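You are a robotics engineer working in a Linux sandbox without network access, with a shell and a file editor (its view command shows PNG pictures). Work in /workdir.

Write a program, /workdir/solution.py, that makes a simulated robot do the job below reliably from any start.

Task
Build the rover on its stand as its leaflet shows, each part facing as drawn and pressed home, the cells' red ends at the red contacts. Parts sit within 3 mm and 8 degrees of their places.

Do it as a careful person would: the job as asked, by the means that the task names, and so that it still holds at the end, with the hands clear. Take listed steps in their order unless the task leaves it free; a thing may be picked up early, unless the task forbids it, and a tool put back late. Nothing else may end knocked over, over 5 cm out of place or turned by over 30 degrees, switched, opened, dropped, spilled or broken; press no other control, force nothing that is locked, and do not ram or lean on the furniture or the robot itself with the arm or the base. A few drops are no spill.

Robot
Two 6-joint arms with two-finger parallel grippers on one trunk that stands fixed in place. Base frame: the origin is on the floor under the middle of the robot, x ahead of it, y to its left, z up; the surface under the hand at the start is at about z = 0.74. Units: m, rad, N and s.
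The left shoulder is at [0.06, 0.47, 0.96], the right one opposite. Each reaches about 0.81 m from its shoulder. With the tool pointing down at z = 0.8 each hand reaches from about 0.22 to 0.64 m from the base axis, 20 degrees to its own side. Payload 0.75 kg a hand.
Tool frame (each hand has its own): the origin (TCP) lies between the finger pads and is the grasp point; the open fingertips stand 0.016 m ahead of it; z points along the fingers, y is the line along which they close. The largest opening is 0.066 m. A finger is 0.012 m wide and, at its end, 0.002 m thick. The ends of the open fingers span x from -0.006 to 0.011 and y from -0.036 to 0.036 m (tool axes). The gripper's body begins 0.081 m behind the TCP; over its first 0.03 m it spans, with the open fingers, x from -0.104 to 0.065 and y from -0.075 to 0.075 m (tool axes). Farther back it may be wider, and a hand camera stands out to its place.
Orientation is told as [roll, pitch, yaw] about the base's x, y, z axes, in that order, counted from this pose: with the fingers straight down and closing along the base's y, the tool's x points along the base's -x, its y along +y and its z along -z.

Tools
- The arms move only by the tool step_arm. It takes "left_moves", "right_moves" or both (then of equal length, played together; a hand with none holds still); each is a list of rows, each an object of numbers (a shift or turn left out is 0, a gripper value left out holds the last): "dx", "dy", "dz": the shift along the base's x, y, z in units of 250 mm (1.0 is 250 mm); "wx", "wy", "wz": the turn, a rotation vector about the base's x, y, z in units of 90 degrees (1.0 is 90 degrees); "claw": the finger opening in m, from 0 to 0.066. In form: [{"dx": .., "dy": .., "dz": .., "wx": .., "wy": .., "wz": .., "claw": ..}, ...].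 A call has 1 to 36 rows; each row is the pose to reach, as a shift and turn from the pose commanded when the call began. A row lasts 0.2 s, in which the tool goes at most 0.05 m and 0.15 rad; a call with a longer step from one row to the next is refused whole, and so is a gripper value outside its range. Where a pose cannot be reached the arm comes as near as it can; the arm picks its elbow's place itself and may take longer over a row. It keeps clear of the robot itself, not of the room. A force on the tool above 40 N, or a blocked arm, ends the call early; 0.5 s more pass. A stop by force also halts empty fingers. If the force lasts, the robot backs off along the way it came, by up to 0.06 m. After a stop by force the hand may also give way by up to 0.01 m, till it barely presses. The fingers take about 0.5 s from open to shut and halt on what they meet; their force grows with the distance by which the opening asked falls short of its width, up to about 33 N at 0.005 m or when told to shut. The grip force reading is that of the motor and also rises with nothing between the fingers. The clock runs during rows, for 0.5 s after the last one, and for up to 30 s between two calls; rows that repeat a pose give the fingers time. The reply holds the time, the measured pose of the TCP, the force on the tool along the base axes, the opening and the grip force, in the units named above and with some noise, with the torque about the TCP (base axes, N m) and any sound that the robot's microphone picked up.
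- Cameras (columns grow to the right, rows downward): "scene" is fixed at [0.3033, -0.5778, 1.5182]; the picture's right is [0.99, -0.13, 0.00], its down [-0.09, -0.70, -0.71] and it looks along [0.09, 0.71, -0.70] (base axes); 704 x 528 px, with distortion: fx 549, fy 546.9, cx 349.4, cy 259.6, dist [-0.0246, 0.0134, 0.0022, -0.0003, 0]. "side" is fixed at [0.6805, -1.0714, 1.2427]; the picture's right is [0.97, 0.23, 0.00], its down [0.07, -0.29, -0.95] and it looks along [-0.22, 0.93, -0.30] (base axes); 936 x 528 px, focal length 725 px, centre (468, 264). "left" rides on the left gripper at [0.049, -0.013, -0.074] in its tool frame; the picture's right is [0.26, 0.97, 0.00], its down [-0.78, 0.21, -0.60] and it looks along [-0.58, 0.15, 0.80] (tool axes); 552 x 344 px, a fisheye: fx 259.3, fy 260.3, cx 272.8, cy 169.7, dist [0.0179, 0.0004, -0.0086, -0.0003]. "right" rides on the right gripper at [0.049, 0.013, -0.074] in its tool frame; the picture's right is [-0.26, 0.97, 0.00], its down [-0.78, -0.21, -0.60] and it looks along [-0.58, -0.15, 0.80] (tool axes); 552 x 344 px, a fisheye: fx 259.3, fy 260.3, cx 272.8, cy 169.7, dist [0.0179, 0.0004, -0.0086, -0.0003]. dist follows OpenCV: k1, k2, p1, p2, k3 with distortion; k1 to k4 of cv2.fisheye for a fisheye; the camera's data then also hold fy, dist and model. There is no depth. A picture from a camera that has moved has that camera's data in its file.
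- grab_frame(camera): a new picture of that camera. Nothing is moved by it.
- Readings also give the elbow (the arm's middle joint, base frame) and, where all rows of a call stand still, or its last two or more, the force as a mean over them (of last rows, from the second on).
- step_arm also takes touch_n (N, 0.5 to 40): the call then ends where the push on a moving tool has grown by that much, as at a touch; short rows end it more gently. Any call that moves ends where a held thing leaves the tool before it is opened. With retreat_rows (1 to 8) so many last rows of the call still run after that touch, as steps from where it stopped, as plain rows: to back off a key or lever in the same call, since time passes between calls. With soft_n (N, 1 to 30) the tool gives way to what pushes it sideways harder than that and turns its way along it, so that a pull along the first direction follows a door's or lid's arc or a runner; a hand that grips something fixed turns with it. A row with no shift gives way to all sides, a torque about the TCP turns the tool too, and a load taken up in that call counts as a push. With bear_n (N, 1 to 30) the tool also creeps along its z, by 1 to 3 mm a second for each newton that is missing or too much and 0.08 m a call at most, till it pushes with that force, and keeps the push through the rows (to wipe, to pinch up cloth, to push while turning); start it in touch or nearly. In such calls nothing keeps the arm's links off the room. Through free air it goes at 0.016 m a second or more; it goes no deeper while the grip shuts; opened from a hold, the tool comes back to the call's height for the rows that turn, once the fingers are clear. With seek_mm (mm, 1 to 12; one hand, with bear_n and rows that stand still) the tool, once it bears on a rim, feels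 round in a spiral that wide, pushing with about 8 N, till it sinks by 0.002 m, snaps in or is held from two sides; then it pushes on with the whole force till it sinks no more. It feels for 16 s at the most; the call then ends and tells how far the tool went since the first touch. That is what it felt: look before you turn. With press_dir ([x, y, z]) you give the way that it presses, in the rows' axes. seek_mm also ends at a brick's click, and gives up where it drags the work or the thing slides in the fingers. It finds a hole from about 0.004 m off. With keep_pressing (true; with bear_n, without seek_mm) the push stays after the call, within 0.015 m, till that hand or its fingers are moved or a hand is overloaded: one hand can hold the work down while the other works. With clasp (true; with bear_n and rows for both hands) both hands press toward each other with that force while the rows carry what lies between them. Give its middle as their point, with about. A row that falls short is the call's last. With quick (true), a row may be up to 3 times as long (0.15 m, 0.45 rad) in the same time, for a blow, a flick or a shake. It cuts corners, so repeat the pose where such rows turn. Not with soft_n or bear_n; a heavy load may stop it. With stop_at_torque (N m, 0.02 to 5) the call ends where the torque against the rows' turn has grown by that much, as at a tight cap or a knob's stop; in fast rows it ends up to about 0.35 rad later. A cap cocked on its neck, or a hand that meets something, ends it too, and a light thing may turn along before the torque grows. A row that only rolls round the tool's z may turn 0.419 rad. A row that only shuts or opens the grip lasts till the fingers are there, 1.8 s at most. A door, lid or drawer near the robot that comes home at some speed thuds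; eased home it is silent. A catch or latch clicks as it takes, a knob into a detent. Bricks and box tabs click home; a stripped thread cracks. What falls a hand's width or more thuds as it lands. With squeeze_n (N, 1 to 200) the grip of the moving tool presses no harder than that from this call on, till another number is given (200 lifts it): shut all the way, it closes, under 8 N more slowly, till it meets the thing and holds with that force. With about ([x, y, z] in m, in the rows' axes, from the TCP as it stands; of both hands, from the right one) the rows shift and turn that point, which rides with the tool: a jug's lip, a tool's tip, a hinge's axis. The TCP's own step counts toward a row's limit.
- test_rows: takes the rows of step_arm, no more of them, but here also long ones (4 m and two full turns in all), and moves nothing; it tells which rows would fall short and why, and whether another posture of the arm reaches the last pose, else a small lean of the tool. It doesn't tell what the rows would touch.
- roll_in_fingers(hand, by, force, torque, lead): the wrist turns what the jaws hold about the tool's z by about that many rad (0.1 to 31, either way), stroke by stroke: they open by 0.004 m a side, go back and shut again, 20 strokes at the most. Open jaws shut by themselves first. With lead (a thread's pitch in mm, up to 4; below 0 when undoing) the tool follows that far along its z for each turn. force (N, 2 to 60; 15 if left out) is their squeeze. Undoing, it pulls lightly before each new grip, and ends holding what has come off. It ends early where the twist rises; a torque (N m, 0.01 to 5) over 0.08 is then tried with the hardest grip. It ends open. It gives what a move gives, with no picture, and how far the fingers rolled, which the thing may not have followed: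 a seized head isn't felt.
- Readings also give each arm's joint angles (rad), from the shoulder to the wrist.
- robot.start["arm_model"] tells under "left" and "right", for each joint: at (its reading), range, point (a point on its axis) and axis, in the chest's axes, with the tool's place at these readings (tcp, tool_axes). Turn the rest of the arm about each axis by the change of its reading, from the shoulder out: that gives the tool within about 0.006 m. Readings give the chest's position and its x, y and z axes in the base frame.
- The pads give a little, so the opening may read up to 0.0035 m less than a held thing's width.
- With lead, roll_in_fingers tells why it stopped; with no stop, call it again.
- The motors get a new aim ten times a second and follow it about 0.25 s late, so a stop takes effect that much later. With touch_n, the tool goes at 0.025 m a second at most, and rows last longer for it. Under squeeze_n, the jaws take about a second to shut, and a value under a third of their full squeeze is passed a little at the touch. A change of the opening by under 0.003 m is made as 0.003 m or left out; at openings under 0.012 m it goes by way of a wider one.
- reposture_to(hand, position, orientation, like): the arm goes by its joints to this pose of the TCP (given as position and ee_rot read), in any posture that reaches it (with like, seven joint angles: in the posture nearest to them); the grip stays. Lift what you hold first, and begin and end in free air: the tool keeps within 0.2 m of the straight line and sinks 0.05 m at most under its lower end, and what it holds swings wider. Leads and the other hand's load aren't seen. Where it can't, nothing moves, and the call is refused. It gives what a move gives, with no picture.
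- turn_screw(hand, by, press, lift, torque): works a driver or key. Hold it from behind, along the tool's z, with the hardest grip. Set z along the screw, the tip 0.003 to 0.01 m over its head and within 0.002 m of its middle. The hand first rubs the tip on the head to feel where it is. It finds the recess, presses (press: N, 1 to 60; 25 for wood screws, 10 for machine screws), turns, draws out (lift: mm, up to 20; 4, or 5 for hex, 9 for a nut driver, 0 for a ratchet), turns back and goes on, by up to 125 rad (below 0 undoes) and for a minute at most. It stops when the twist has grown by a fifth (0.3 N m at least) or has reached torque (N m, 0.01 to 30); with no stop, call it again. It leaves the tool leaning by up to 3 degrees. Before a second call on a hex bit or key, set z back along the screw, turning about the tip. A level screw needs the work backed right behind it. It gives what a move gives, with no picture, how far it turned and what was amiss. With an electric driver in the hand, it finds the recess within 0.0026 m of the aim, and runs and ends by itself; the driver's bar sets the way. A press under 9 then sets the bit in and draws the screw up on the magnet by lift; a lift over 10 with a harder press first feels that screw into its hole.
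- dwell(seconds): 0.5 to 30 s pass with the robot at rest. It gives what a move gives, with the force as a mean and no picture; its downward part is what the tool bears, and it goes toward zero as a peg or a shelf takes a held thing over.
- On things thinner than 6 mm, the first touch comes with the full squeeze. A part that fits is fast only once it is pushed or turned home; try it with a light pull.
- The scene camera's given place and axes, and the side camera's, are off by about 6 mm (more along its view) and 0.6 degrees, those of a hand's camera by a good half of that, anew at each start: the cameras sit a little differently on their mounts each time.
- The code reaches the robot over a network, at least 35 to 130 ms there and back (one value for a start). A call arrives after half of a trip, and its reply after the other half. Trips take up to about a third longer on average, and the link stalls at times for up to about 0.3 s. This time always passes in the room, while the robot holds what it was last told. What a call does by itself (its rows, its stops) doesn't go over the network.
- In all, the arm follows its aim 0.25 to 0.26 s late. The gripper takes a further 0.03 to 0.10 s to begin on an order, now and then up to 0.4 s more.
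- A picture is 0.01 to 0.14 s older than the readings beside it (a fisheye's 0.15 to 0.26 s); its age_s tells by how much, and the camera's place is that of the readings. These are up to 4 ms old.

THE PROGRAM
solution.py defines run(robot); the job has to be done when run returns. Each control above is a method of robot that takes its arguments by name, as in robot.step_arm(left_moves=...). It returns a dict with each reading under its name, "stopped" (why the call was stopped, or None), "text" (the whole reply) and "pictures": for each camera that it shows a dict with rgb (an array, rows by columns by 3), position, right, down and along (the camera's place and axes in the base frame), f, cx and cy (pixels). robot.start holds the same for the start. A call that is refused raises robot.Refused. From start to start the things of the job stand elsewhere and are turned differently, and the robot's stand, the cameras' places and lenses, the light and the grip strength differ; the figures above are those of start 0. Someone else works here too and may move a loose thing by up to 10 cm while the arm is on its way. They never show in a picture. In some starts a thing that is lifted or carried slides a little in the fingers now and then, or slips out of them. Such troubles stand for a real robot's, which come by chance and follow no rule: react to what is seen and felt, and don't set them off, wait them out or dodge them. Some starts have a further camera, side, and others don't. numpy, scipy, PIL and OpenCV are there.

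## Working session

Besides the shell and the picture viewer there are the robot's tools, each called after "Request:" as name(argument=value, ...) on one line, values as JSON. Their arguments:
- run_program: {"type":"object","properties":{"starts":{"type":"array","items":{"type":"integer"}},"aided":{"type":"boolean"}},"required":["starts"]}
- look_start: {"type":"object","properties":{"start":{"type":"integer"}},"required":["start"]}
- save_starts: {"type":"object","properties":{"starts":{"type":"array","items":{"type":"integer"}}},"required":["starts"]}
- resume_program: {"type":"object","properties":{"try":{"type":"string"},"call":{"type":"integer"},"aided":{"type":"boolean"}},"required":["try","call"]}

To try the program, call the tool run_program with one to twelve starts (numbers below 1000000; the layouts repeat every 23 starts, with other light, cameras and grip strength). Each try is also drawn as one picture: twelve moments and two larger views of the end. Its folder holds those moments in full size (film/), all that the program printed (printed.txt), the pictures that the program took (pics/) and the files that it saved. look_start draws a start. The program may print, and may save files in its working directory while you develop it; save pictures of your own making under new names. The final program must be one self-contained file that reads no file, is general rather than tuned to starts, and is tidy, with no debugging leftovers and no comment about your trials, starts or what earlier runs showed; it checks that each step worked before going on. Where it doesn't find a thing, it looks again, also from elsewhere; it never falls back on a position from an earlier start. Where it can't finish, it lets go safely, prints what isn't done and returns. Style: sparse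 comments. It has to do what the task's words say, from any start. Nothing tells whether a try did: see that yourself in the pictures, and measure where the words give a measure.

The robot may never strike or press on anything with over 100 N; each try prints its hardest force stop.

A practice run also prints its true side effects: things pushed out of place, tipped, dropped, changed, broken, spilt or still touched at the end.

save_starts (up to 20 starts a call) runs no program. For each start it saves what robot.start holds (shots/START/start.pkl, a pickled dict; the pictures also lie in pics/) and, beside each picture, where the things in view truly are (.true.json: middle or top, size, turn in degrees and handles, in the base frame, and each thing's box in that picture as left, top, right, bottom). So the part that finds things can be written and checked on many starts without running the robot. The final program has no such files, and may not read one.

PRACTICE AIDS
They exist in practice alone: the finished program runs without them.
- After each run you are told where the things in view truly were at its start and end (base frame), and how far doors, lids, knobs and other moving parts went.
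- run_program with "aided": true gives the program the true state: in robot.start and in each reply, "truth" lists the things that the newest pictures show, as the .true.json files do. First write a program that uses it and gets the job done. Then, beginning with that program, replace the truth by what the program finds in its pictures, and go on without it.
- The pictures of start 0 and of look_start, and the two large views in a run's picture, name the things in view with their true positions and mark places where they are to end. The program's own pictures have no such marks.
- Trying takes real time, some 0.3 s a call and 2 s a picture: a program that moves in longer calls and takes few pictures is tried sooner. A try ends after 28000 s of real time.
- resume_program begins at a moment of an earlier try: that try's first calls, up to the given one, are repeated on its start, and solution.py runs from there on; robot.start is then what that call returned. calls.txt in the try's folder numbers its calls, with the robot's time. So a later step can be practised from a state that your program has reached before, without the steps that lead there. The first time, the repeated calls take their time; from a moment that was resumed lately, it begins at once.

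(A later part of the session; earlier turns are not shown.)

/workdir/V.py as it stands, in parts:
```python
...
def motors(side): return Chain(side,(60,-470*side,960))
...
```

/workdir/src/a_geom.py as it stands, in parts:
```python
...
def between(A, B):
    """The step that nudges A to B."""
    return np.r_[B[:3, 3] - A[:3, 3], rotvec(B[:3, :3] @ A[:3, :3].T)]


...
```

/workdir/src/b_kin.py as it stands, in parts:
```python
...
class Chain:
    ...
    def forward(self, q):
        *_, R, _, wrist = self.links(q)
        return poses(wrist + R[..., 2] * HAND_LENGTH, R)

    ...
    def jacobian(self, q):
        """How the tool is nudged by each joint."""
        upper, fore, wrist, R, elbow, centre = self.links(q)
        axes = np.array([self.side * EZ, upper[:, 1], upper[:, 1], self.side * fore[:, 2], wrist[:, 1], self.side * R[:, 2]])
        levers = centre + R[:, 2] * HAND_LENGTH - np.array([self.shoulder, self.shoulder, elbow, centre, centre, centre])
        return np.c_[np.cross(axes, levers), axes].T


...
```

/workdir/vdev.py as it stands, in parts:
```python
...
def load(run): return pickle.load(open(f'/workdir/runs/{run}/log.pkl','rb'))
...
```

```bash
cd /workdir; cat > tmp/c9.py <<'EOF'
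exec(open('/workdir/V.py').read())
np.set_printoptions(precision=1,linewidth=200)
L=pickle.load(open(sys.argv[1],'rb')); M=motors(-1)
for i,(tag,t,qa,q,T,F,st,text) in enumerate(L):
    if tag=='to': P=M.forward(q); continue
    if tag in('up','touch') and i%3: continue
    J=M.jacobian(q); J[:3]/=1000; e=between(M.forward(q),M.forward(qa))
    print('%-6s'%tag,'pos',between(P,M.forward(q))[:3],'cmd-pos',e[:3],'F',F,'tau',(-np.r_[F,T]@J)[[0,1,2,3,4]],'lag',((qa-q)*1e3)[:5])
EOF
python tmp/c9.py runs/013_start13/log.pkl
```

```text
down   pos [ 0.  -0.2 -3.3] cmd-pos [ 1.1 -0.4  2.9] F [ 1.2 -0.3  1.2] tau [0.  0.6 0.7 0.  0.2] lag [ 0.2 -9.3  3.  -0.1 -4.1]
down   pos [ 0.1 -0.2 -6.4] cmd-pos [ 1.  -0.4  3. ] F [0.6 0.  1.3] tau [0.1 0.5 0.4 0.  0. ] lag [ 0.3 -9.8  3.5 -0.1 -4.1]
down   pos [-0.6  0.  -8.5] cmd-pos [ 1.7 -0.6  2.1] F [0.6 0.2 1.7] tau [ 0.1  0.6  0.4  0.  -0. ] lag [ 0.2 -6.   0.7 -0.1 -5.2]
down   pos [ -1.9   0.3 -13. ] cmd-pos [ 3.  -0.9  3.6] F [-0.8  0.7  1.1] tau [ 0.2  0.2 -0.3  0.1 -0.3] lag [ -0.5 -10.3   1.3   1.2  -9. ]
down   pos [ -1.    0.  -15.4] cmd-pos [ 2.1 -0.6  3. ] F [ 0.4 -0.5  0.9] tau [-0.1  0.3  0.3 -0.1 -0. ] lag [ 0.2 -8.4  0.7 -1.  -4.7]
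down   pos [ -0.7  -0.1 -18.1] cmd-pos [ 1.8 -0.5  2.7] F [ 0.2 -0.3  1.9] tau [-0.1  0.7  0.4 -0.  -0.1] lag [ 0.2 -8.3  2.2 -1.  -6.2]
down   pos [ -0.8   0.1 -20.5] cmd-pos [ 1.9 -0.7  2.1] F [-0.2  0.3  1.9] tau [ 0.   0.5  0.1  0.1 -0.2] lag [ 0.6 -6.5  1.7 -1.  -7.6]
down   pos [ -1.    0.2 -24.4] cmd-pos [ 2.1 -0.8  3. ] F [ 0.8 -0.4  0.9] tau [-0.1  0.4  0.5 -0.   0.1] lag [ 0.5 -9.3  2.7 -0.4 -7.9]
down   pos [ -1.1   0.1 -27. ] cmd-pos [ 2.2 -0.7  2.6] F [-0.7  0.9  0.9] tau [ 0.2  0.1 -0.3  0.1 -0.2] lag [ 0.2 -8.2  2.5 -0.4 -8.9]
down   pos [ -1.3   0.3 -30.4] cmd-pos [ 2.4 -0.9  3. ] F [ 1.7 -0.7  0.9] tau [-0.1  0.6  0.9 -0.   0.3] lag [ 0.6 -8.8  1.5 -0.4 -7.3]
down   pos [ -1.4   0.3 -31.7] cmd-pos [ 2.5 -0.9  1.3] F [-2.2  1.7  9.3] tau [ 0.3  2.9  0.5  0.2 -0.6] lag [  0.5  -4.    1.1  -0.4 -11.6]
down   pos [ -1.3   0.3 -31.8] cmd-pos [ 2.4 -0.9 -1.6] F [-6.9  1.7 18.1] tau [-0.1  5.1 -0.1 -0.  -1.7] lag [  0.6   3.5   1.4  -0.4 -19.5]
down   pos [ -1.2   0.4 -31.9] cmd-pos [ 2.3 -1.  -4.5] F [-10.4   3.2  27.7] tau [ 0.1  7.9 -0.1  0.  -2.5] lag [  1.1  12.1  -0.5  -1.  -24. ]
up     pos [ -1.3   0.3 -31.9] cmd-pos [ 2.4 -0.9 -1.5] F [-7.3  1.5 20.6] tau [-0.3  6.1  0.3 -0.  -1.6] lag [  0.8   4.2  -0.5  -1.  -16. ]
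up     pos [ -1.6   0.2 -31.6] cmd-pos [ 2.7 -0.8  7.2] F [ 1.9 -1.2  0.5] tau [-0.2  0.7  1.2 -0.1  0.5] lag [  0.6 -19.3   0.2  -2.    4.8]
up     pos [ -4.9   1.2 -27. ] cmd-pos [ 6.  -1.8 11.6] F [ 1.5 -0.6 -2.3] tau [-0.  -0.4  0.4 -0.1  0.4] lag [  0.5 -30.5  -1.1  -1.7   0.6]
up     pos [ -5.5   1.3 -18.3] cmd-pos [ 6.6 -1.9 11.9] F [ 1.6 -0.1 -2.8] tau [ 0.2 -0.6  0.3  0.   0.4] lag [  0.2 -30.8  -2.1  -1.4  -1.2]
touch  pos [ -6.1   1.1 -12.1] cmd-pos [ 7.2 -1.7  9.7] F [0.7 0.3 0.4] tau [0.2 0.2 0.3 0.1 0.1] lag [ -1.1 -22.9  -6.1  -0.6  -3.3]
touch  pos [ -3.5   0.6 -13.2] cmd-pos [ 4.6 -1.2  4.8] F [-1.1  0.2  0.7] tau [-0.  -0.  -0.4 -0.  -0.3] lag [ -0.1 -10.6  -4.4  -1.1  -4.6]
touch  pos [ -2.9   0.4 -18.6] cmd-pos [ 4.  -1.   4.2] F [-0.6  0.5  0.4] tau [ 0.1 -0.1 -0.3  0.  -0.2] lag [-0.5 -9.8 -2.9 -0.2 -5. ]
touch  pos [ -2.4   0.2 -23.6] cmd-pos [ 3.5 -0.8  3.2] F [0.5 0.  1.4] tau [ 0.   0.5  0.4  0.  -0. ] lag [ 0.3 -7.7 -1.7 -2.8 -6.8]
touch  pos [ -1.7   0.3 -29.1] cmd-pos [ 2.8 -0.9  2.7] F [ 1.2 -0.1  1.1] tau [0.1 0.6 0.7 0.  0.2] lag [ 0.1 -5.5 -3.6 -0.  -1.4]
pure   pos [ -2.3   0.4 -31.8] cmd-pos [ 1.9 -0.6 -0.3] F [-3.   0.6 10. ] tau [-0.1  3.1  0.5 -0.  -0.6] lag [ 0.2  2.1 -2.7 -1.  -6.3]
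pure   pos [ -2.3   0.4 -31.8] cmd-pos [ 0.5 -0.1 -2. ] F [-1.9  1.3 14.3] tau [ 0.3  4.8  1.5  0.1 -0.6] lag [ 0.2  5.8 -0.9 -1.  -6.4]
pure   pos [ -2.2   0.4 -31.9] cmd-pos [-1.1  0.3 -3.6] F [-1.9  0.7 18.9] tau [ 0.   6.5  2.4  0.  -0.6] lag [-0.7  8.9  1.8  2.1 -7.3]
pure   pos [ -2.2   0.4 -31.9] cmd-pos [-2.6  0.8 -5.3] F [-2.4  0.5 23.3] tau [-0.1  8.1  3.   0.  -0.7] lag [-0.7 12.6  3.5  2.1 -7.3]
pure   pos [ -2.2   0.4 -31.9] cmd-pos [-4.1  1.2 -7. ] F [-3.   0.  24.2] tau [-0.3  8.4  3.  -0.1 -0.6] lag [-0.9 16.7  4.5  2.6 -6. ]
up     pos [ -2.4   0.3 -31.8] cmd-pos [-3.9  1.3 -1.1] F [ 1.6 -0.3 12.3] tau [ 0.1  5.   3.  -0.   0.4] lag [-1.1  0.6  5.2  2.1  8.4]
up     pos [ -9.1   2.4 -31.7] cmd-pos [ 2.8 -0.8  7.8] F [ 1.9 -0.2 -1.1] tau [0.2 0.1 0.8 0.  0.5] lag [ -0.6 -23.    3.7   0.8   0.2]
up     pos [-11.5   3.  -26.9] cmd-pos [ 5.2 -1.4 12. ] F [ 1.5 -1.3 -1.2] tau [-0.3  0.   0.7 -0.1  0.5] lag [ -0.9 -33.3   1.2   0.7   2.6]
up     pos [-12.2   3.2 -17.5] cmd-pos [ 5.9 -1.6 11.6] F [ 0.7 -0.2 -2.2] tau [ 0.  -0.6  0.  -0.   0.3] lag [ -1.6 -31.2  -1.    2.4   0.2]
touch  pos [-11.6   2.8 -15.6] cmd-pos [ 5.3 -1.2  8.7] F [ 1.1 -0.3 -0.2] tau [0.  0.  0.4 0.  0.1] lag [ -1.8 -23.1  -1.3   1.4  -3.1]
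touch  pos [ -9.2   2.  -16.1] cmd-pos [ 2.9 -0.4  3.2] F [-0.4 -0.1  1.1] tau [-0.1  0.3 -0.  -0.  -0.1] lag [-2.3 -8.8  0.1  2.5 -6.4]
touch  pos [ -9.    2.2 -21.9] cmd-pos [ 2.7 -0.6  3. ] F [1.1 0.4 1. ] tau [0.3 0.5 0.5 0.1 0.1] lag [-1.9 -7.9 -0.7  3.4 -4.7]
touch  pos [ -9.4   2.2 -27.2] cmd-pos [ 3.1 -0.6  2.3] F [-0.5  1.2  1.1] tau [ 0.4  0.2 -0.3  0.1 -0.3] lag [-2.3 -5.3 -2.1  3.5 -5.8]
soft10 pos [ -9.    2.5 -31.8] cmd-pos [ 2.7 -0.9  2.9] F [-2.1 -1.2  9.4] tau [-0.6  3.1  0.9 -0.2 -0.4] lag [-1.2 -7.6 -0.8  3.5 -4.9]
soft20 pos [ -9.3   2.4 -32. ] cmd-pos [ 3.  -0.8  3.1] F [-1.9 -0.3 20. ] tau [-0.3  6.9  2.6 -0.1 -0.5] lag [ -1.8  -0.2 -16.6   4.   21.3]
soft20 pos [ -9.3   2.4 -31.9] cmd-pos [ 3.  -0.8  3. ] F [-1.3 -1.6 20.6] tau [-0.7  7.3  3.1 -0.2 -0.3] lag [ -1.8   0.  -16.6   4.   21. ]
stay   pos [ -9.3   2.4 -31.9] cmd-pos [ 3.  -0.8  3. ] F [-1.5 -0.6 20.2] tau [-0.4  7.   2.8 -0.1 -0.5] lag [ -2.1   0.8 -18.2   5.   23.8]
up     pos [-13.    3.4 -31.7] cmd-pos [ 6.7 -1.8 14.8] F [ 3.7 -0.8  1.7] tau [0.1 1.5 2.1 0.  0.9] lag [ -1.5 -29.5 -21.3   2.   40.9]
up     pos [-17.2   4.6 -24.5] cmd-pos [10.9 -3.  19.6] F [ 1.9 -0.9 -1.7] tau [-0.1 -0.1  0.7 -0.   0.5] lag [ -2.1 -39.7 -26.8   3.   38.7]
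up     pos [-18.2   5.4 -12.9] cmd-pos [11.9 -3.8 20. ] F [ 1.5 -0.5 -2.1] tau [-0.  -0.4  0.4  0.   0.4] lag [ -1.  -37.3 -32.6   3.5  39.9]
down   pos [-0.8  0.3 -4.7] cmd-pos [-2.7  1.6 -5.2] F [-1.7 -0.5  0.6] tau [-0.5  0.  -0.3 -0.2 -0.4] lag [-1.   2.1 13.7 -1.8 -6.2]
down   pos [-0.4  1.  -7.2] cmd-pos [-3.1  0.9 -5.7] F [0.  0.1 1.5] tau [ 0.1  0.8  0.3  0.  -0.1] lag [ 0.6  4.2 11.4 -2.3 -3.7]
down   pos [  0.    0.9 -11. ] cmd-pos [-3.5  1.  -4.9] F [-1.1  1.1  1. ] tau [ 0.4  0.3 -0.2  0.1 -0.3] lag [ 0.6  1.  15.  -2.3 -4.1]
down   pos [  0.3   0.6 -13.8] cmd-pos [-3.8  1.3 -5.1] F [ 0.3 -0.3  0.8] tau [-0.1  0.4  0.3 -0.  -0. ] lag [ 0.1  0.6 16.6 -2.1 -4.3]
down   pos [  0.2   0.8 -16.8] cmd-pos [-3.7  1.1 -5.1] F [-0.7  0.6  1.4] tau [ 0.2  0.6  0.1  0.1 -0.2] lag [ 0.4  1.5 14.8 -2.1 -3.4]
down   pos [ -0.    1.2 -19.8] cmd-pos [-3.5  0.7 -5.1] F [-1.9 -0.5  1.1] tau [-0.6  0.2 -0.3 -0.2 -0.4] lag [  0.7  -1.3  20.5  -1.  -10.7]
down   pos [  0.1   0.9 -21.9] cmd-pos [-3.6  1.  -6. ] F [0.3 0.1 1.3] tau [ 0.1  0.7  0.4  0.  -0. ] lag [ 0.7  1.9 17.2 -2.6 -8.2]
down   pos [  0.8   0.7 -23.3] cmd-pos [-4.3  1.2 -7.6] F [1.2 0.3 0.8] tau [0.4 0.6 0.5 0.2 0.1] lag [ 0.3  4.9 16.7 -1.6 -6.8]
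down   pos [  0.5   0.8 -26. ] cmd-pos [-4.   1.1 -7.9] F [ 1.  -0.1  0.5] tau [0.1 0.3 0.3 0.1 0. ] lag [ 0.2  9.2  9.1 -1.1 -1.6]
down   pos [  0.8   0.8 -28.1] cmd-pos [-4.3  1.1 -8.8] F [0.5 0.5 1.2] tau [ 0.4  0.7  0.4  0.1 -0. ] lag [ 0.3  9.5 11.8 -1.1 -4.5]
down   pos [ -0.7   1.  -33.5] cmd-pos [-2.8  0.9 -6.4] F [-0.3  0.9  1.2] tau [ 0.5  0.5  0.1  0.1 -0.1] lag [ 0.6  6.4  9.6 -2.8 -6.1]
down   pos [  0.5   1.  -34.8] cmd-pos [-4.   0.9 -8.1] F [-0.1 -1.1  1.8] tau [-0.6  1.   0.5 -0.2  0. ] lag [ 0.7  8.5 11.3 -1.6 -5. ]
down   pos [ -0.    1.  -38.1] cmd-pos [-3.5  0.9 -7.8] F [0.4 0.4 1.1] tau [ 0.2  0.6  0.3  0.1 -0. ] lag [ 0.6  8.7  9.9 -2.1 -5.8]
down   pos [  0.3   0.9 -40.3] cmd-pos [-3.8  1.  -8.6] F [ 1.3 -0.1  1.2] tau [0.1 0.9 0.7 0.1 0.2] lag [ 0.4 10.7  8.7 -1.6 -4.6]
down   pos [  0.3   1.1 -41.5] cmd-pos [ -3.8   0.8 -10.4] F [-6.8  1.9  7.3] tau [ 0.1  2.7 -0.1  0.  -1.4] lag [ 0.8 14.4  7.6 -1.6 -7.2]
down   pos [  0.3   1.1 -41.6] cmd-pos [ -3.8   0.8 -13.3] F [-5.3  1.  10.5] tau [-0.2  4.7  1.1 -0.1 -1.3] lag [  0.8  19.9   6.7  -1.6 -11.8]
down   pos [  0.4   1.1 -41.7] cmd-pos [ -3.9   0.8 -16.2] F [-9.3  3.4 14.9] tau [ 0.6  6.2  1.   0.2 -2.3] lag [  0.8  25.    6.6  -1.6 -16.8]
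down   pos [  0.5   1.2 -41.8] cmd-pos [ -4.    0.7 -19.1] F [-11.    2.4  20.7] tau [-0.2  9.2  2.1 -0.1 -2.6] lag [  1.5  32.7   1.2  -3.1 -16.7]
down   pos [  0.6   1.2 -42. ] cmd-pos [ -4.1   0.7 -21.9] F [-13.2   4.5  24.6] tau [ 0.6 10.8  2.3  0.2 -3.3] lag [  1.6  37.7   0.9  -3.1 -21.4]
up     pos [  0.6   1.2 -41.9] cmd-pos [ -4.1   0.7 -19. ] F [-11.8   2.8  22.5] tau [-0.1 10.   2.3 -0.1 -2.8] lag [  1.6  32.    2.2  -3.1 -17. ]
up     pos [  0.4   1.1 -41.7] cmd-pos [ -3.9   0.8 -10.2] F [-5.3  0.9 12.7] tau [-0.3  6.1  1.9 -0.1 -1.2] lag [ 1.3 16.   3.6 -3.1 -2.4]
up     pos [ -1.3   1.4 -41.3] cmd-pos [-2.2  0.5 -1.6] F [-0.5  0.2  0.6] tau [ 0.   0.3  0.1 -0.  -0. ] lag [ 1.   1.5  2.6 -2.9  5.9]
up     pos [ -4.3   2.3 -41.3] cmd-pos [ 0.8 -0.4  7.4] F [ 0.2 -0.9 -0.5] tau [-0.5 -0.1  0.1 -0.1  0.2] lag [  1.7 -15.9   6.   -4.1   2.6]
touch  pos [ -5.7   2.6 -40.5] cmd-pos [ 2.2 -0.7 10.6] F [ 4.  -1.8 -0.9] tau [-0.5  0.3  1.  -0.2  0.8] lag [  1.6 -22.4   7.8  -4.1  -0.9]
touch  pos [ -4.3   2.2 -39.9] cmd-pos [ 0.8 -0.3  4. ] F [ 2.6 -0.3  0.4] tau [0.2 0.7 0.8 0.  0.4] lag [ 1.4 -9.1  4.3 -3.8 -1.5]
touch  pos [ -1.9   1.8 -39.8] cmd-pos [-1.6  0.1 -2.1] F [ 2.7 -0.9  0.3] tau [-0.1  0.6  0.8 -0.   0.4] lag [ 1.6 -0.3  8.  -3.3 -3.8]
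touch  pos [ -0.6   1.4 -40.8] cmd-pos [-2.9  0.5 -7.1] F [1.  0.1 1.1] tau [0.2 0.7 0.5 0.1 0.1] lag [ 1.7 11.5  1.8 -4.2  0.1]
pure   pos [ -0.7   1.3 -41.8] cmd-pos [ -4.9   1.1 -14.2] F [-6.2  1.1 11.7] tau [-0.2  5.3  1.3 -0.1 -1.3] lag [ 1.4 25.2 -0.9 -3.7 -0.4]
pure   pos [ -0.6   1.4 -41.9] cmd-pos [ -7.1   1.6 -18.1] F [-4.3  1.2 18.3] tau [ 0.1  9.3  3.6 -0.  -1.1] lag [ 1.6 30.4  2.7 -3.7 -0.5]
pure   pos [ -0.6   1.4 -41.9] cmd-pos [ -9.2   2.1 -22.2] F [-6.5  2.4 18.5] tau [ 0.4  9.   3.   0.1 -1.5] lag [ 2.1 38.5  0.7 -5.3  4.5]
pure   pos [ -0.6   1.4 -42. ] cmd-pos [-11.4   2.7 -26.1] F [-4.1  1.3 21.6] tau [ 0.1 11.2  4.5 -0.  -1.1] lag [ 2.1 44.1  3.6 -5.3  4.8]
pure   pos [ -0.6   1.4 -42. ] cmd-pos [-13.6   3.2 -30.1] F [-3.   1.3 23.4] tau [ 0.3 12.5  5.4  0.  -0.9] lag [ 2.1 49.9  6.4 -5.3  4.9]
up     pos [ -0.7   1.4 -41.9] cmd-pos [-13.5   3.2 -24.2] F [ 2.5 -0.2 18.1] tau [ 0.2 10.8  5.8  0.   0.4] lag [ 2.  38.4  8.8 -5.3 14. ]
up     pos [ -1.    1.3 -41.6] cmd-pos [-13.2   3.3 -15.5] F [ 9.4 -2.   7.5] tau [0.2 6.4 5.2 0.  2.1] lag [ 1.9 20.6 13.9 -5.9 24.7]
up     pos [ -5.9   2.7 -41.6] cmd-pos [-8.3  1.9 -6.5] F [ 9.1 -3.   4.2] tau [-0.4  4.5  4.2 -0.2  2.1] lag [ 1.7  6.1 11.5 -4.2 18.6]
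up     pos [-10.8   4.1 -41.4] cmd-pos [-3.4  0.5  2.3] F [ 7.6 -1.6  1. ] tau [0.2 2.3 2.8 0.  1.7] lag [ 2.3 -5.   2.5 -5.2 18.4]
touch  pos [-13.8   5.1 -41.2] cmd-pos [-0.4 -0.5  1.1] F [ 1.5 -1.3  0.4] tau [-0.5  0.5  0.6 -0.2  0.3] lag [ 2.9 -1.6 -0.5 -5.7  3.6]
touch  pos [-12.8   4.7 -41.5] cmd-pos [-1.4 -0.1 -4.6] F [-1.1 -0.1  6.5] tau [-0.2  3.3  1.3 -0.1 -0.4] lag [ 2.2  8.3 -0.2 -4.4 -1.7]
soft10 pos [-12.8   4.8 -41.6] cmd-pos [-1.4 -0.2 -4.5] F [-2.4  0.1 11.6] tau [-0.3  5.9  2.3 -0.1 -0.7] lag [ 2.8 12.4 -8.9 -5.5  7.2]
soft20 pos [-13.    4.8 -41.8] cmd-pos [-1.2 -0.2 -4.3] F [-6.3  1.5 19.8] tau [-0.   9.7  3.3 -0.  -1.5] lag [  2.1  30.9 -46.7  -3.7  45.7]
soft20 pos [-13.1   4.8 -41.8] cmd-pos [-1.1 -0.2 -4.3] F [-5.   1.6 20.5] tau [ 0.2 10.3  3.8  0.1 -1.3] lag [  2.4  35.3 -55.5  -4.8  54.5]
stay   pos [-13.1   4.8 -41.8] cmd-pos [-1.1 -0.2 -4.3] F [-4.8  1.1 20.9] tau [-0.  10.6  4.1 -0.  -1.1] lag [  2.4  35.3 -55.5  -4.8  54.5]
up     pos [-13.3   4.7 -41.7] cmd-pos [-0.9 -0.1  3.6] F [ 1.5 -0.7 12.6] tau [-0.2  7.4  4.  -0.1  0.3] lag [  2.1  21.8 -56.3  -4.8  68.8]
up     pos [-14.8   5.  -41.6] cmd-pos [ 0.6 -0.4 15.5] F [ 7.8 -1.6  3. ] tau [0.2 3.5 3.5 0.  1.7] lag [  1.8   2.5 -59.6  -4.2  85. ]
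up     pos [-21.2   6.6 -41.3] cmd-pos [ 7.  -2.  27.2] F [ 7.3 -1.7 -2.7] tau [0.1 0.1 1.7 0.  1.6] lag [  2.1 -15.5 -65.3  -4.9  77. ]
```

```bash
cd /workdir; ls; wc -l src/*.py; cat build.py; cat src/a_geom.py src/a_zcolours.py src/b_kin.py
```

```text
BA.py
V.py
body.py
build.py
dev.py
lib.py
models_dev.py
pics
runs
shots
solution.py
src
start0
t_data.py
t_dev.py
t_joint.py
t_press.py
tmp
vdev.py
   256 src/a_geom.py
    20 src/a_zcolours.py
    72 src/b_kin.py
   167 src/c_models.py
   369 src/d_vis.py
   225 src/e_arm.py
   258 src/f_bench.py
   187 src/g_parts.py
   153 src/h_search.py
   157 src/i_plan.py
   198 src/j_build.py
  2062 total
import sys,glob
def source(): return ''.join(open(f).read() for f in sorted(glob.glob('/workdir/src/*.py')))
if __name__=='__main__':
    s=source()
    for f in sys.argv[1:]: s+='\n\n'+open(f).read()
    open('/workdir/solution.py','w').write(s); compile(s,'solution.py','exec'); print(len(s.split('\n')),'lines')
import copy
import functools
import itertools

import cv2
import numpy as np
from scipy.spatial import ConvexHull
from scipy.spatial.transform import Rotation

# Lengths are in millimetres; a pose is a 4 x 4 matrix.
EX, EY, EZ = np.eye(3)
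DEG = np.pi / 180
RANDOM = np.random.default_rng(0)


# ---------------------------------------------------------------- poses

def length(v):
    return np.sqrt(np.einsum("...i,...i->...", v, v))


def unit(v):
    v = np.asarray(v, float)
    return v / np.maximum(length(v), 1e-12)[..., None]


def rot(vector):
    return cv2.Rodrigues(np.asarray(vector, float))[0]


def rotvec(R):
    return Rotation.from_matrix(R[:3, :3]).as_rotvec()


def pose(p=(0, 0, 0), R=None):
    T = np.eye(4)
    T[:3, 3] = p
    if R is not None:
        T[:3, :3] = R
    return T


def inv(T):
    return pose(-T[:3, :3].T @ T[:3, 3], T[:3, :3].T)


def apply(T, points):
    return np.asarray(points, float) @ T[:3, :3].T + T[:3, 3]


def shifted(T, by):
    return pose(T[:3, 3] + by, T[:3, :3])


def nudged(T, step):
    """T shifted by step[:3] and turned about its own origin by step[3:]."""
    return pose(T[:3, 3] + step[:3], rot(step[3:]) @ T[:3, :3])


def between(A, B):
    """The step that nudges A to B."""
    return np.r_[B[:3, 3] - A[:3, 3], rotvec(B[:3, :3] @ A[:3, :3].T)]


def apart(A, B):
    step = between(A, B)
    return np.linalg.norm(step[:3]), np.linalg.norm(step[3:])


def swing(a, b):
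    """The smallest rotation that takes direction a to b."""
    a, b = unit(a), unit(b)
    axis = np.cross(a, b)
    if np.linalg.norm(axis) < 1e-9:
        axis = np.cross(a, EX if abs(a[0]) < 0.9 else EY)
    return rot(unit(axis) * np.arccos(np.clip(a @ b, -1, 1)))


# ---------------------------------------------------------------- solids

def rectangle(hx, hy, corner=0.0):
    if not corner:
        return np.array([(hx, hy), (-hx, hy), (-hx, -hy), (hx, -hy)], float)
    a = np.linspace(0, np.pi / 2, 5)
    arc = np.c_[hx - corner + corner * np.cos(a), hy - corner + corner * np.sin(a)]
    return np.vstack([arc * s for s in ((1, 1), (-1, 1), (-1, -1), (1, -1))])


def circle(r):
    n = 12 if r < 3.2 else 20 if r < 12 else 32
    a = np.arange(n) * 2 * np.pi / n
    return np.c_[np.cos(a), np.sin(a)] * r * (1 + (np.pi / n) ** 2 / 3)


def loft(rings, at, axis):
    points = np.vstack([np.c_[ring + at, np.full(len(ring), h)] for ring, h in rings])
    return points[:, {"z": [0, 1, 2], "y": [0, 2, 1], "x": [2, 0, 1]}[axis]]


def box(colour, at, half, span, wall=0.0, corner=0.0, axis="z"):
    """A block, or with a wall a socket; at and half are across the axis."""
    outer = loft([(rectangle(*half, corner), h) for h in span], at, axis)
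    hole = loft([(rectangle(half[0] - wall, half[1] - wall), h) for h in span], at, axis) if wall else None
    return colour, outer, hole, corner, axis


def rod(colour, at, profile, bore=0.0, axis="z"):
    """A turned piece; profile lists (radius, height)."""
    outer = loft([(circle(r), h) for r, h in profile], at, axis)
    hole = loft([(circle(bore), h) for _, h in (profile[0], profile[-1])], at, axis) if bore else None
    return colour, outer, hole, max(r for r, _ in profile), axis


def hull(points):
    """Planes of the convex hull, and its edges as (vertex, vertex, plane, plane)."""
    h = ConvexHull(points)
    planes, face = np.unique(np.round(h.equations, 4) + 0.0, axis=0, return_inverse=True)
    face = face.ravel()
    edges = [(*np.delete(h.simplices[i], k), face[i], face[j])
             for i in range(len(face)) for k, j in enumerate(h.neighbors[i])
             if i < j and planes[face[i], :3] @ planes[face[j], :3] < 0.9999]
    return planes, np.array(edges)


class Shape:
    """Convex solids, some with a hole through them, and points along their edges."""

    def __init__(self, solids, spacing=1.0):
        self.solids, self.colours, rows, vertices = [], [], [], []
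        for colour, outer, hole, _, _ in solids:
            planes, bore = None, None
            for points in (outer, hole):
                if points is None:
                    continue
                found, edges = hull(points)
                base = sum(map(len, vertices))
                vertices.append(points)
                for i, j, a, b in edges:
                    n = max(1, int(np.linalg.norm(points[i] - points[j]) / spacing))
                    rows += [(base + i, base + j, (k + 0.5) / n, *found[a, :3], *found[b, :3], len(self.solids))
                             for k in range(n)]
                if points is outer:
                    planes = found
                else:
                    bore = found[np.abs(found[:, :3] @ unit(hole[len(hole) // 2] - hole[0])) < 0.5]
            self.solids.append((planes, bore, outer))
            self.colours.append(COLOUR_NAMES.index(colour))
        self.colours = np.array(self.colours)
        self.centres = np.array([(v.min(0) + v.max(0)) / 2 for _, _, v in self.solids])
        self.halves = np.array([np.ptp(v, axis=0) / 2 for _, _, v in self.solids])
        self.radii = np.array([np.linalg.norm(v - c, axis=1).max() for (_, _, v), c in zip(self.solids, self.centres)])
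        self.corners = np.array([solid[3] for solid in solids], np.float32)
        self.across = np.array([[a != solid[4] for a in "xyz"] for solid in solids], np.float32)
        self.vertices = np.vstack(vertices)
        rows = np.array(rows)
        self.ends, self.share = rows[:, :2].astype(int), rows[:, 2:3]
        a, b = self.vertices[self.ends[:, 0]], self.vertices[self.ends[:, 1]]
        self.points, self.tangents = a + (b - a) * self.share, unit(b - a)
        self.normals = rows[:, 3:9].reshape(-1, 2, 3)
        self.owner = rows[:, 9].astype(int)
        self.sharp = (self.normals[:, 0] * self.normals[:, 1]).sum(1) < 0.7
        self.spacing = spacing
        self.lot = (np.arange(len(rows)) * 0.618034) % 1
        self.middle = (self.vertices.min(0) + self.vertices.max(0)) / 2
        self.half = np.ptp(self.vertices, axis=0) / 2
        self.radius = np.linalg.norm(self.vertices - self.middle, axis=1).max()

    def distance(self, points, most):
        """Distance of each point to the solids, taken as filled, rounded blocks; told up to a limit."""
        least = np.full(len(points), np.inf, np.float32)
        points = np.ascontiguousarray(points.T, np.float32)
        near = length(np.clip(self.centres, points.min(1), points.max(1)) - self.centres) < self.radii + most
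        for centre, half, corner, across in zip(self.centres[near], self.halves[near], self.corners[near], self.across[near]):
            q = np.abs(points - centre[:, None].astype(np.float32)) - (half - corner * across)[:, None].astype(np.float32)
            q = np.maximum(q, 0) ** 2
            least = np.minimum(least, np.maximum(np.sqrt(across @ q) - corner, 0) ** 2 + (1 - across) @ q)
        return np.sqrt(least)

    def cast(self, origin, rays):
        """Depth, solid and normal of the first hit of each ray."""
        depth, which, normal = np.full(len(rays), np.inf), np.full(len(rays), -1), np.zeros((len(rays), 3))
        to = self.centres - origin
        along = to @ rays.T
        near = along > np.sqrt(np.maximum((to * to).sum(1) - self.radii ** 2, 0))[:, None] - 1e-6
        near[(to * to).sum(1) < self.radii ** 2] = True
        for k in np.flatnonzero(near.any(1)):
            index = np.flatnonzero(near[k])
            planes, bore, _ = self.solids[k]
            t0, n0, t1, _ = self.chord(planes, origin, rays[index])
            if bore is not None:
                h0, _, h1, n1 = self.chord(bore, origin, rays[index])
                within = (h0 < t0) & (t0 < h1)
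                t0 = np.where(within, h1, t0)
                n0[within] = -n1[within]
            hit = (t0 < t1) & (t0 > 0) & (t0 < depth[index])
            index = index[hit]
            depth[index], which[index], normal[index] = t0[hit], k, n0[hit]
        return depth, which, normal

    @staticmethod
    def chord(planes, origin, rays):
        slope = rays @ planes[:, :3].T
        slope[np.abs(slope) < 1e-9] = 1e-9
        t = -(planes[:, :3] @ origin + planes[:, 3]) / slope
        entry, leave = np.where(slope < 0, t, -np.inf), np.where(slope > 0, t, np.inf)
        i, j, row = entry.argmax(1), leave.argmin(1), np.arange(len(rays))
        return entry[row, i], planes[i, :3], leave[row, j], planes[j, :3]


def cast(bodies, origin, rays):
    """Depth, colour, normal and body of the first hit among (shape, pose) pairs."""
    n = len(rays)
    depth, colour, normal, body = np.full(n, np.inf), np.full(n, -1), np.zeros((n, 3)), np.full(n, -1)
    for k, (shape, T) in enumerate(bodies):
        R = T[:3, :3]
        to = apply(T, shape.middle) - origin
        reach = to @ to - shape.radius ** 2
        index = np.flatnonzero(rays @ to > np.sqrt(reach)) if reach > 0 else np.arange(n)
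        if not len(index):
            continue
        d, which, nrm = shape.cast((origin - T[:3, 3]) @ R, rays[index] @ R)
        hit = d < depth[index]
        index = index[hit]
        depth[index], colour[index], normal[index], body[index] = d[hit], shape.colours[which[hit]], nrm[hit] @ R.T, k
    return depth, colour, normal, body


def clearance(bodies, centres, radii, most=30.0):
    """Least room between (shape, pose) pairs and each set of spheres, told up to a limit."""
    least = np.full(len(centres), float(most))
    for group in (radii > 12, radii <= 12):
        sets = np.flatnonzero(least > -10)
        if not group.any() or not len(sets):
            continue
        points, reach = centres[sets][:, group].reshape(-1, 3), np.tile(radii[group], len(sets))
        room, low, high = np.full(len(points), float(most)), points.T.copy().min(1), points.T.copy().max(1)
        for shape, T in bodies:
            middle, half = apply(T, shape.middle), np.abs(T[:3, :3]) @ shape.half
            if length(np.maximum(np.abs(np.clip(middle, low, high) - middle) - half, 0)) > most + radii[group].max():
                continue
            local = (points - T[:3, 3]) @ T[:3, :3]
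            index = np.flatnonzero(length(np.maximum(np.abs(local - shape.middle) - shape.half, 0)) <= room.clip(0) + reach)
            if len(index):
                room[index] = np.minimum(room[index], shape.distance(local[index], most + reach[index].max()) - reach[index])
        least[sets] = np.minimum(least[sets], room.reshape(len(sets), -1).min(1))
    return least


def sphere_gap(centres, radii, others, sizes):
    """Least room between each set of spheres and one other set."""
    room = np.empty(len(centres))
    for k in range(0, len(centres), 100):
        a = centres[k:k + 100]
        squares = (a * a).sum(2)[..., None] - 2 * a @ others.T + (others * others).sum(1)
        room[k:k + 100] = ((np.sqrt(np.abs(squares)) - sizes).min(2) - radii).min(1)
    return room


# ---------------------------------------------------------------- colours

# Against the mat: log brightness and its spread; two hue coordinates, their spread outward and sideways.
COLOURS = dict(
    blue=(-0.04, 0.28, -0.30, -0.54, 0.18, 0.05), black=(-1.10, 0.42, 0.06, 0.10, 0.15, 0.07),
    white=(0.30, 0.32, 0.03, 0.10, 0.06, 0.035), red=(-0.25, 0.38, 0.91, 0.53, 0.30, 0.06),
    yellow=(-0.33, 0.32, 0.22, 0.85, 0.20, 0.05), green=(-0.55, 0.30, -0.63, 0.08, 0.24, 0.06),
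    lime=(-0.04, 0.27, -0.53, 0.24, 0.16, 0.05), orange=(-0.06, 0.30, 0.48, 0.70, 0.26, 0.05),
    copper=(-0.50, 0.40, 0.54, 0.63, 0.19, 0.06), pink=(0.18, 0.27, 0.57, 0.14, 0.17, 0.04),
    teal=(0.02, 0.27, -0.57, -0.23, 0.19, 0.04), silver=(0.15, 0.42, 0.03, 0.08, 0.09, 0.06),
    grey=(0.06, 0.32, 0.0, 0.01, 0.04, 0.03), mat=(0.0, 0.22, 0.0, 0.01, 0.04, 0.03),
    wood=(0.31, 0.20, 0.14, 0.29, 0.11, 0.04), blind=(-1.30, 0.37, 0.10, 0.21, 0.10, 0.05))
COLOUR_NAMES = list(COLOURS)
TONE_MEANS = np.array([(light, a, b) for light, _, a, b, _, _ in COLOURS.values()])
TONE_SCALES = np.array([rot(EX * np.arctan2(b, a)) / (spread, outward, sideways)
                        for _, spread, a, b, outward, sideways in COLOURS.values()])


# ---------------------------------------------------------------- kinematics

UPPER_ARM, FOREARM, HAND_LENGTH = np.array([59.6, 0, 300.0]), 300.0, 199.7
JOINT_RANGE = np.array([(-3.05, 3.05), (-1.81, 1.22), (0.04, 3.1), (-3.05, 3.05), (-1.83, 2.2), (-3.05, 3.05)])
TOOL_DOWN = np.diag([-1.0, 1, -1])


def about(axis, angle):
    """Rotation matrices about a coordinate axis, for any array of angles."""
    i, j = (axis + 1) % 3, (axis + 2) % 3
    R = np.zeros(np.shape(angle) + (3, 3))
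    R[..., axis, axis] = 1
    R[..., i, i] = R[..., j, j] = np.cos(angle)
    R[..., j, i] = np.sin(angle)
    R[..., i, j] = -R[..., j, i]
    return R


def poses(p, R):
    T = np.zeros(np.broadcast_shapes(np.shape(p)[:-1], np.shape(R)[:-2]) + (4, 4))
    T[..., :3, :3], T[..., :3, 3], T[..., 3, 3] = R, p, 1
    return T


class Chain:
    """One arm's six joints; side is -1 for the left arm and 1 for the right one."""

    def __init__(self, side, shoulder, heading=0.0):
        self.side, self.shoulder, self.heading = side, np.array(shoulder, float), heading

    def links(self, q):
        """Frames of the upper arm, forearm, wrist and tool; elbow and wrist points."""
        q = np.moveaxis(np.asarray(q, float), -1, 0)
        upper = about(2, self.side * q[0] + self.heading) @ about(1, q[1])
        fore = upper @ about(1, q[2])
        wrist = fore @ about(2, self.side * q[3]) @ about(1, q[4])
        elbow = self.shoulder + upper @ UPPER_ARM
        return upper, fore, wrist, wrist @ about(2, self.side * q[5]), elbow, elbow + fore[..., 2] * FOREARM

    def forward(self, q):
        *_, R, _, wrist = self.links(q)
        return poses(wrist + R[..., 2] * HAND_LENGTH, R)

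    def solve(self, T):
        """Joint angles with the elbow up, and the distance from shoulder to wrist."""
        R = T[..., :3, :3]
        w = T[..., :3, 3] - R[..., 2] * HAND_LENGTH - self.shoulder
        reach, upper = np.linalg.norm(w, axis=-1), np.linalg.norm(UPPER_ARM)
        crank = np.arctan2(UPPER_ARM[0], UPPER_ARM[2])
        bend = np.arccos(np.clip((reach ** 2 - upper ** 2 - FOREARM ** 2) / (2 * upper * FOREARM), -1, 1))
        waist = np.arctan2(w[..., 1], w[..., 0])
        lift = (np.arctan2(np.hypot(w[..., 0], w[..., 1]), w[..., 2]) - crank
                - np.arctan2(FOREARM * np.sin(bend), upper + FOREARM * np.cos(bend)))
        M = np.swapaxes(about(2, waist) @ about(1, lift + bend + crank), -1, -2) @ R
        q = [self.side * (waist - self.heading), lift, bend + crank, self.side * np.arctan2(M[..., 1, 2], M[..., 0, 2]),
             np.arccos(np.clip(M[..., 2, 2], -1, 1)), self.side * np.arctan2(M[..., 2, 1], -M[..., 2, 0])]
        return np.stack(q, -1), reach

    def jacobian(self, q):
        """How the tool is nudged by each joint."""
        upper, fore, wrist, R, elbow, centre = self.links(q)
        axes = np.array([self.side * EZ, upper[:, 1], upper[:, 1], self.side * fore[:, 2], wrist[:, 1], self.side * R[:, 2]])
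        levers = centre + R[:, 2] * HAND_LENGTH - np.array([self.shoulder, self.shoulder, elbow, centre, centre, centre])
        return np.c_[np.cross(axes, levers), axes].T


def nominal_mount(side):
    along, right = unit([-0.5768, -0.1527 * side, 0.8025]), unit([-0.256 * side, 0.9667, 0])
    down = unit(np.cross(along, right))
    return pose([48.7, 12.9 * side, -73.7], np.c_[np.cross(down, along), down, along])
```

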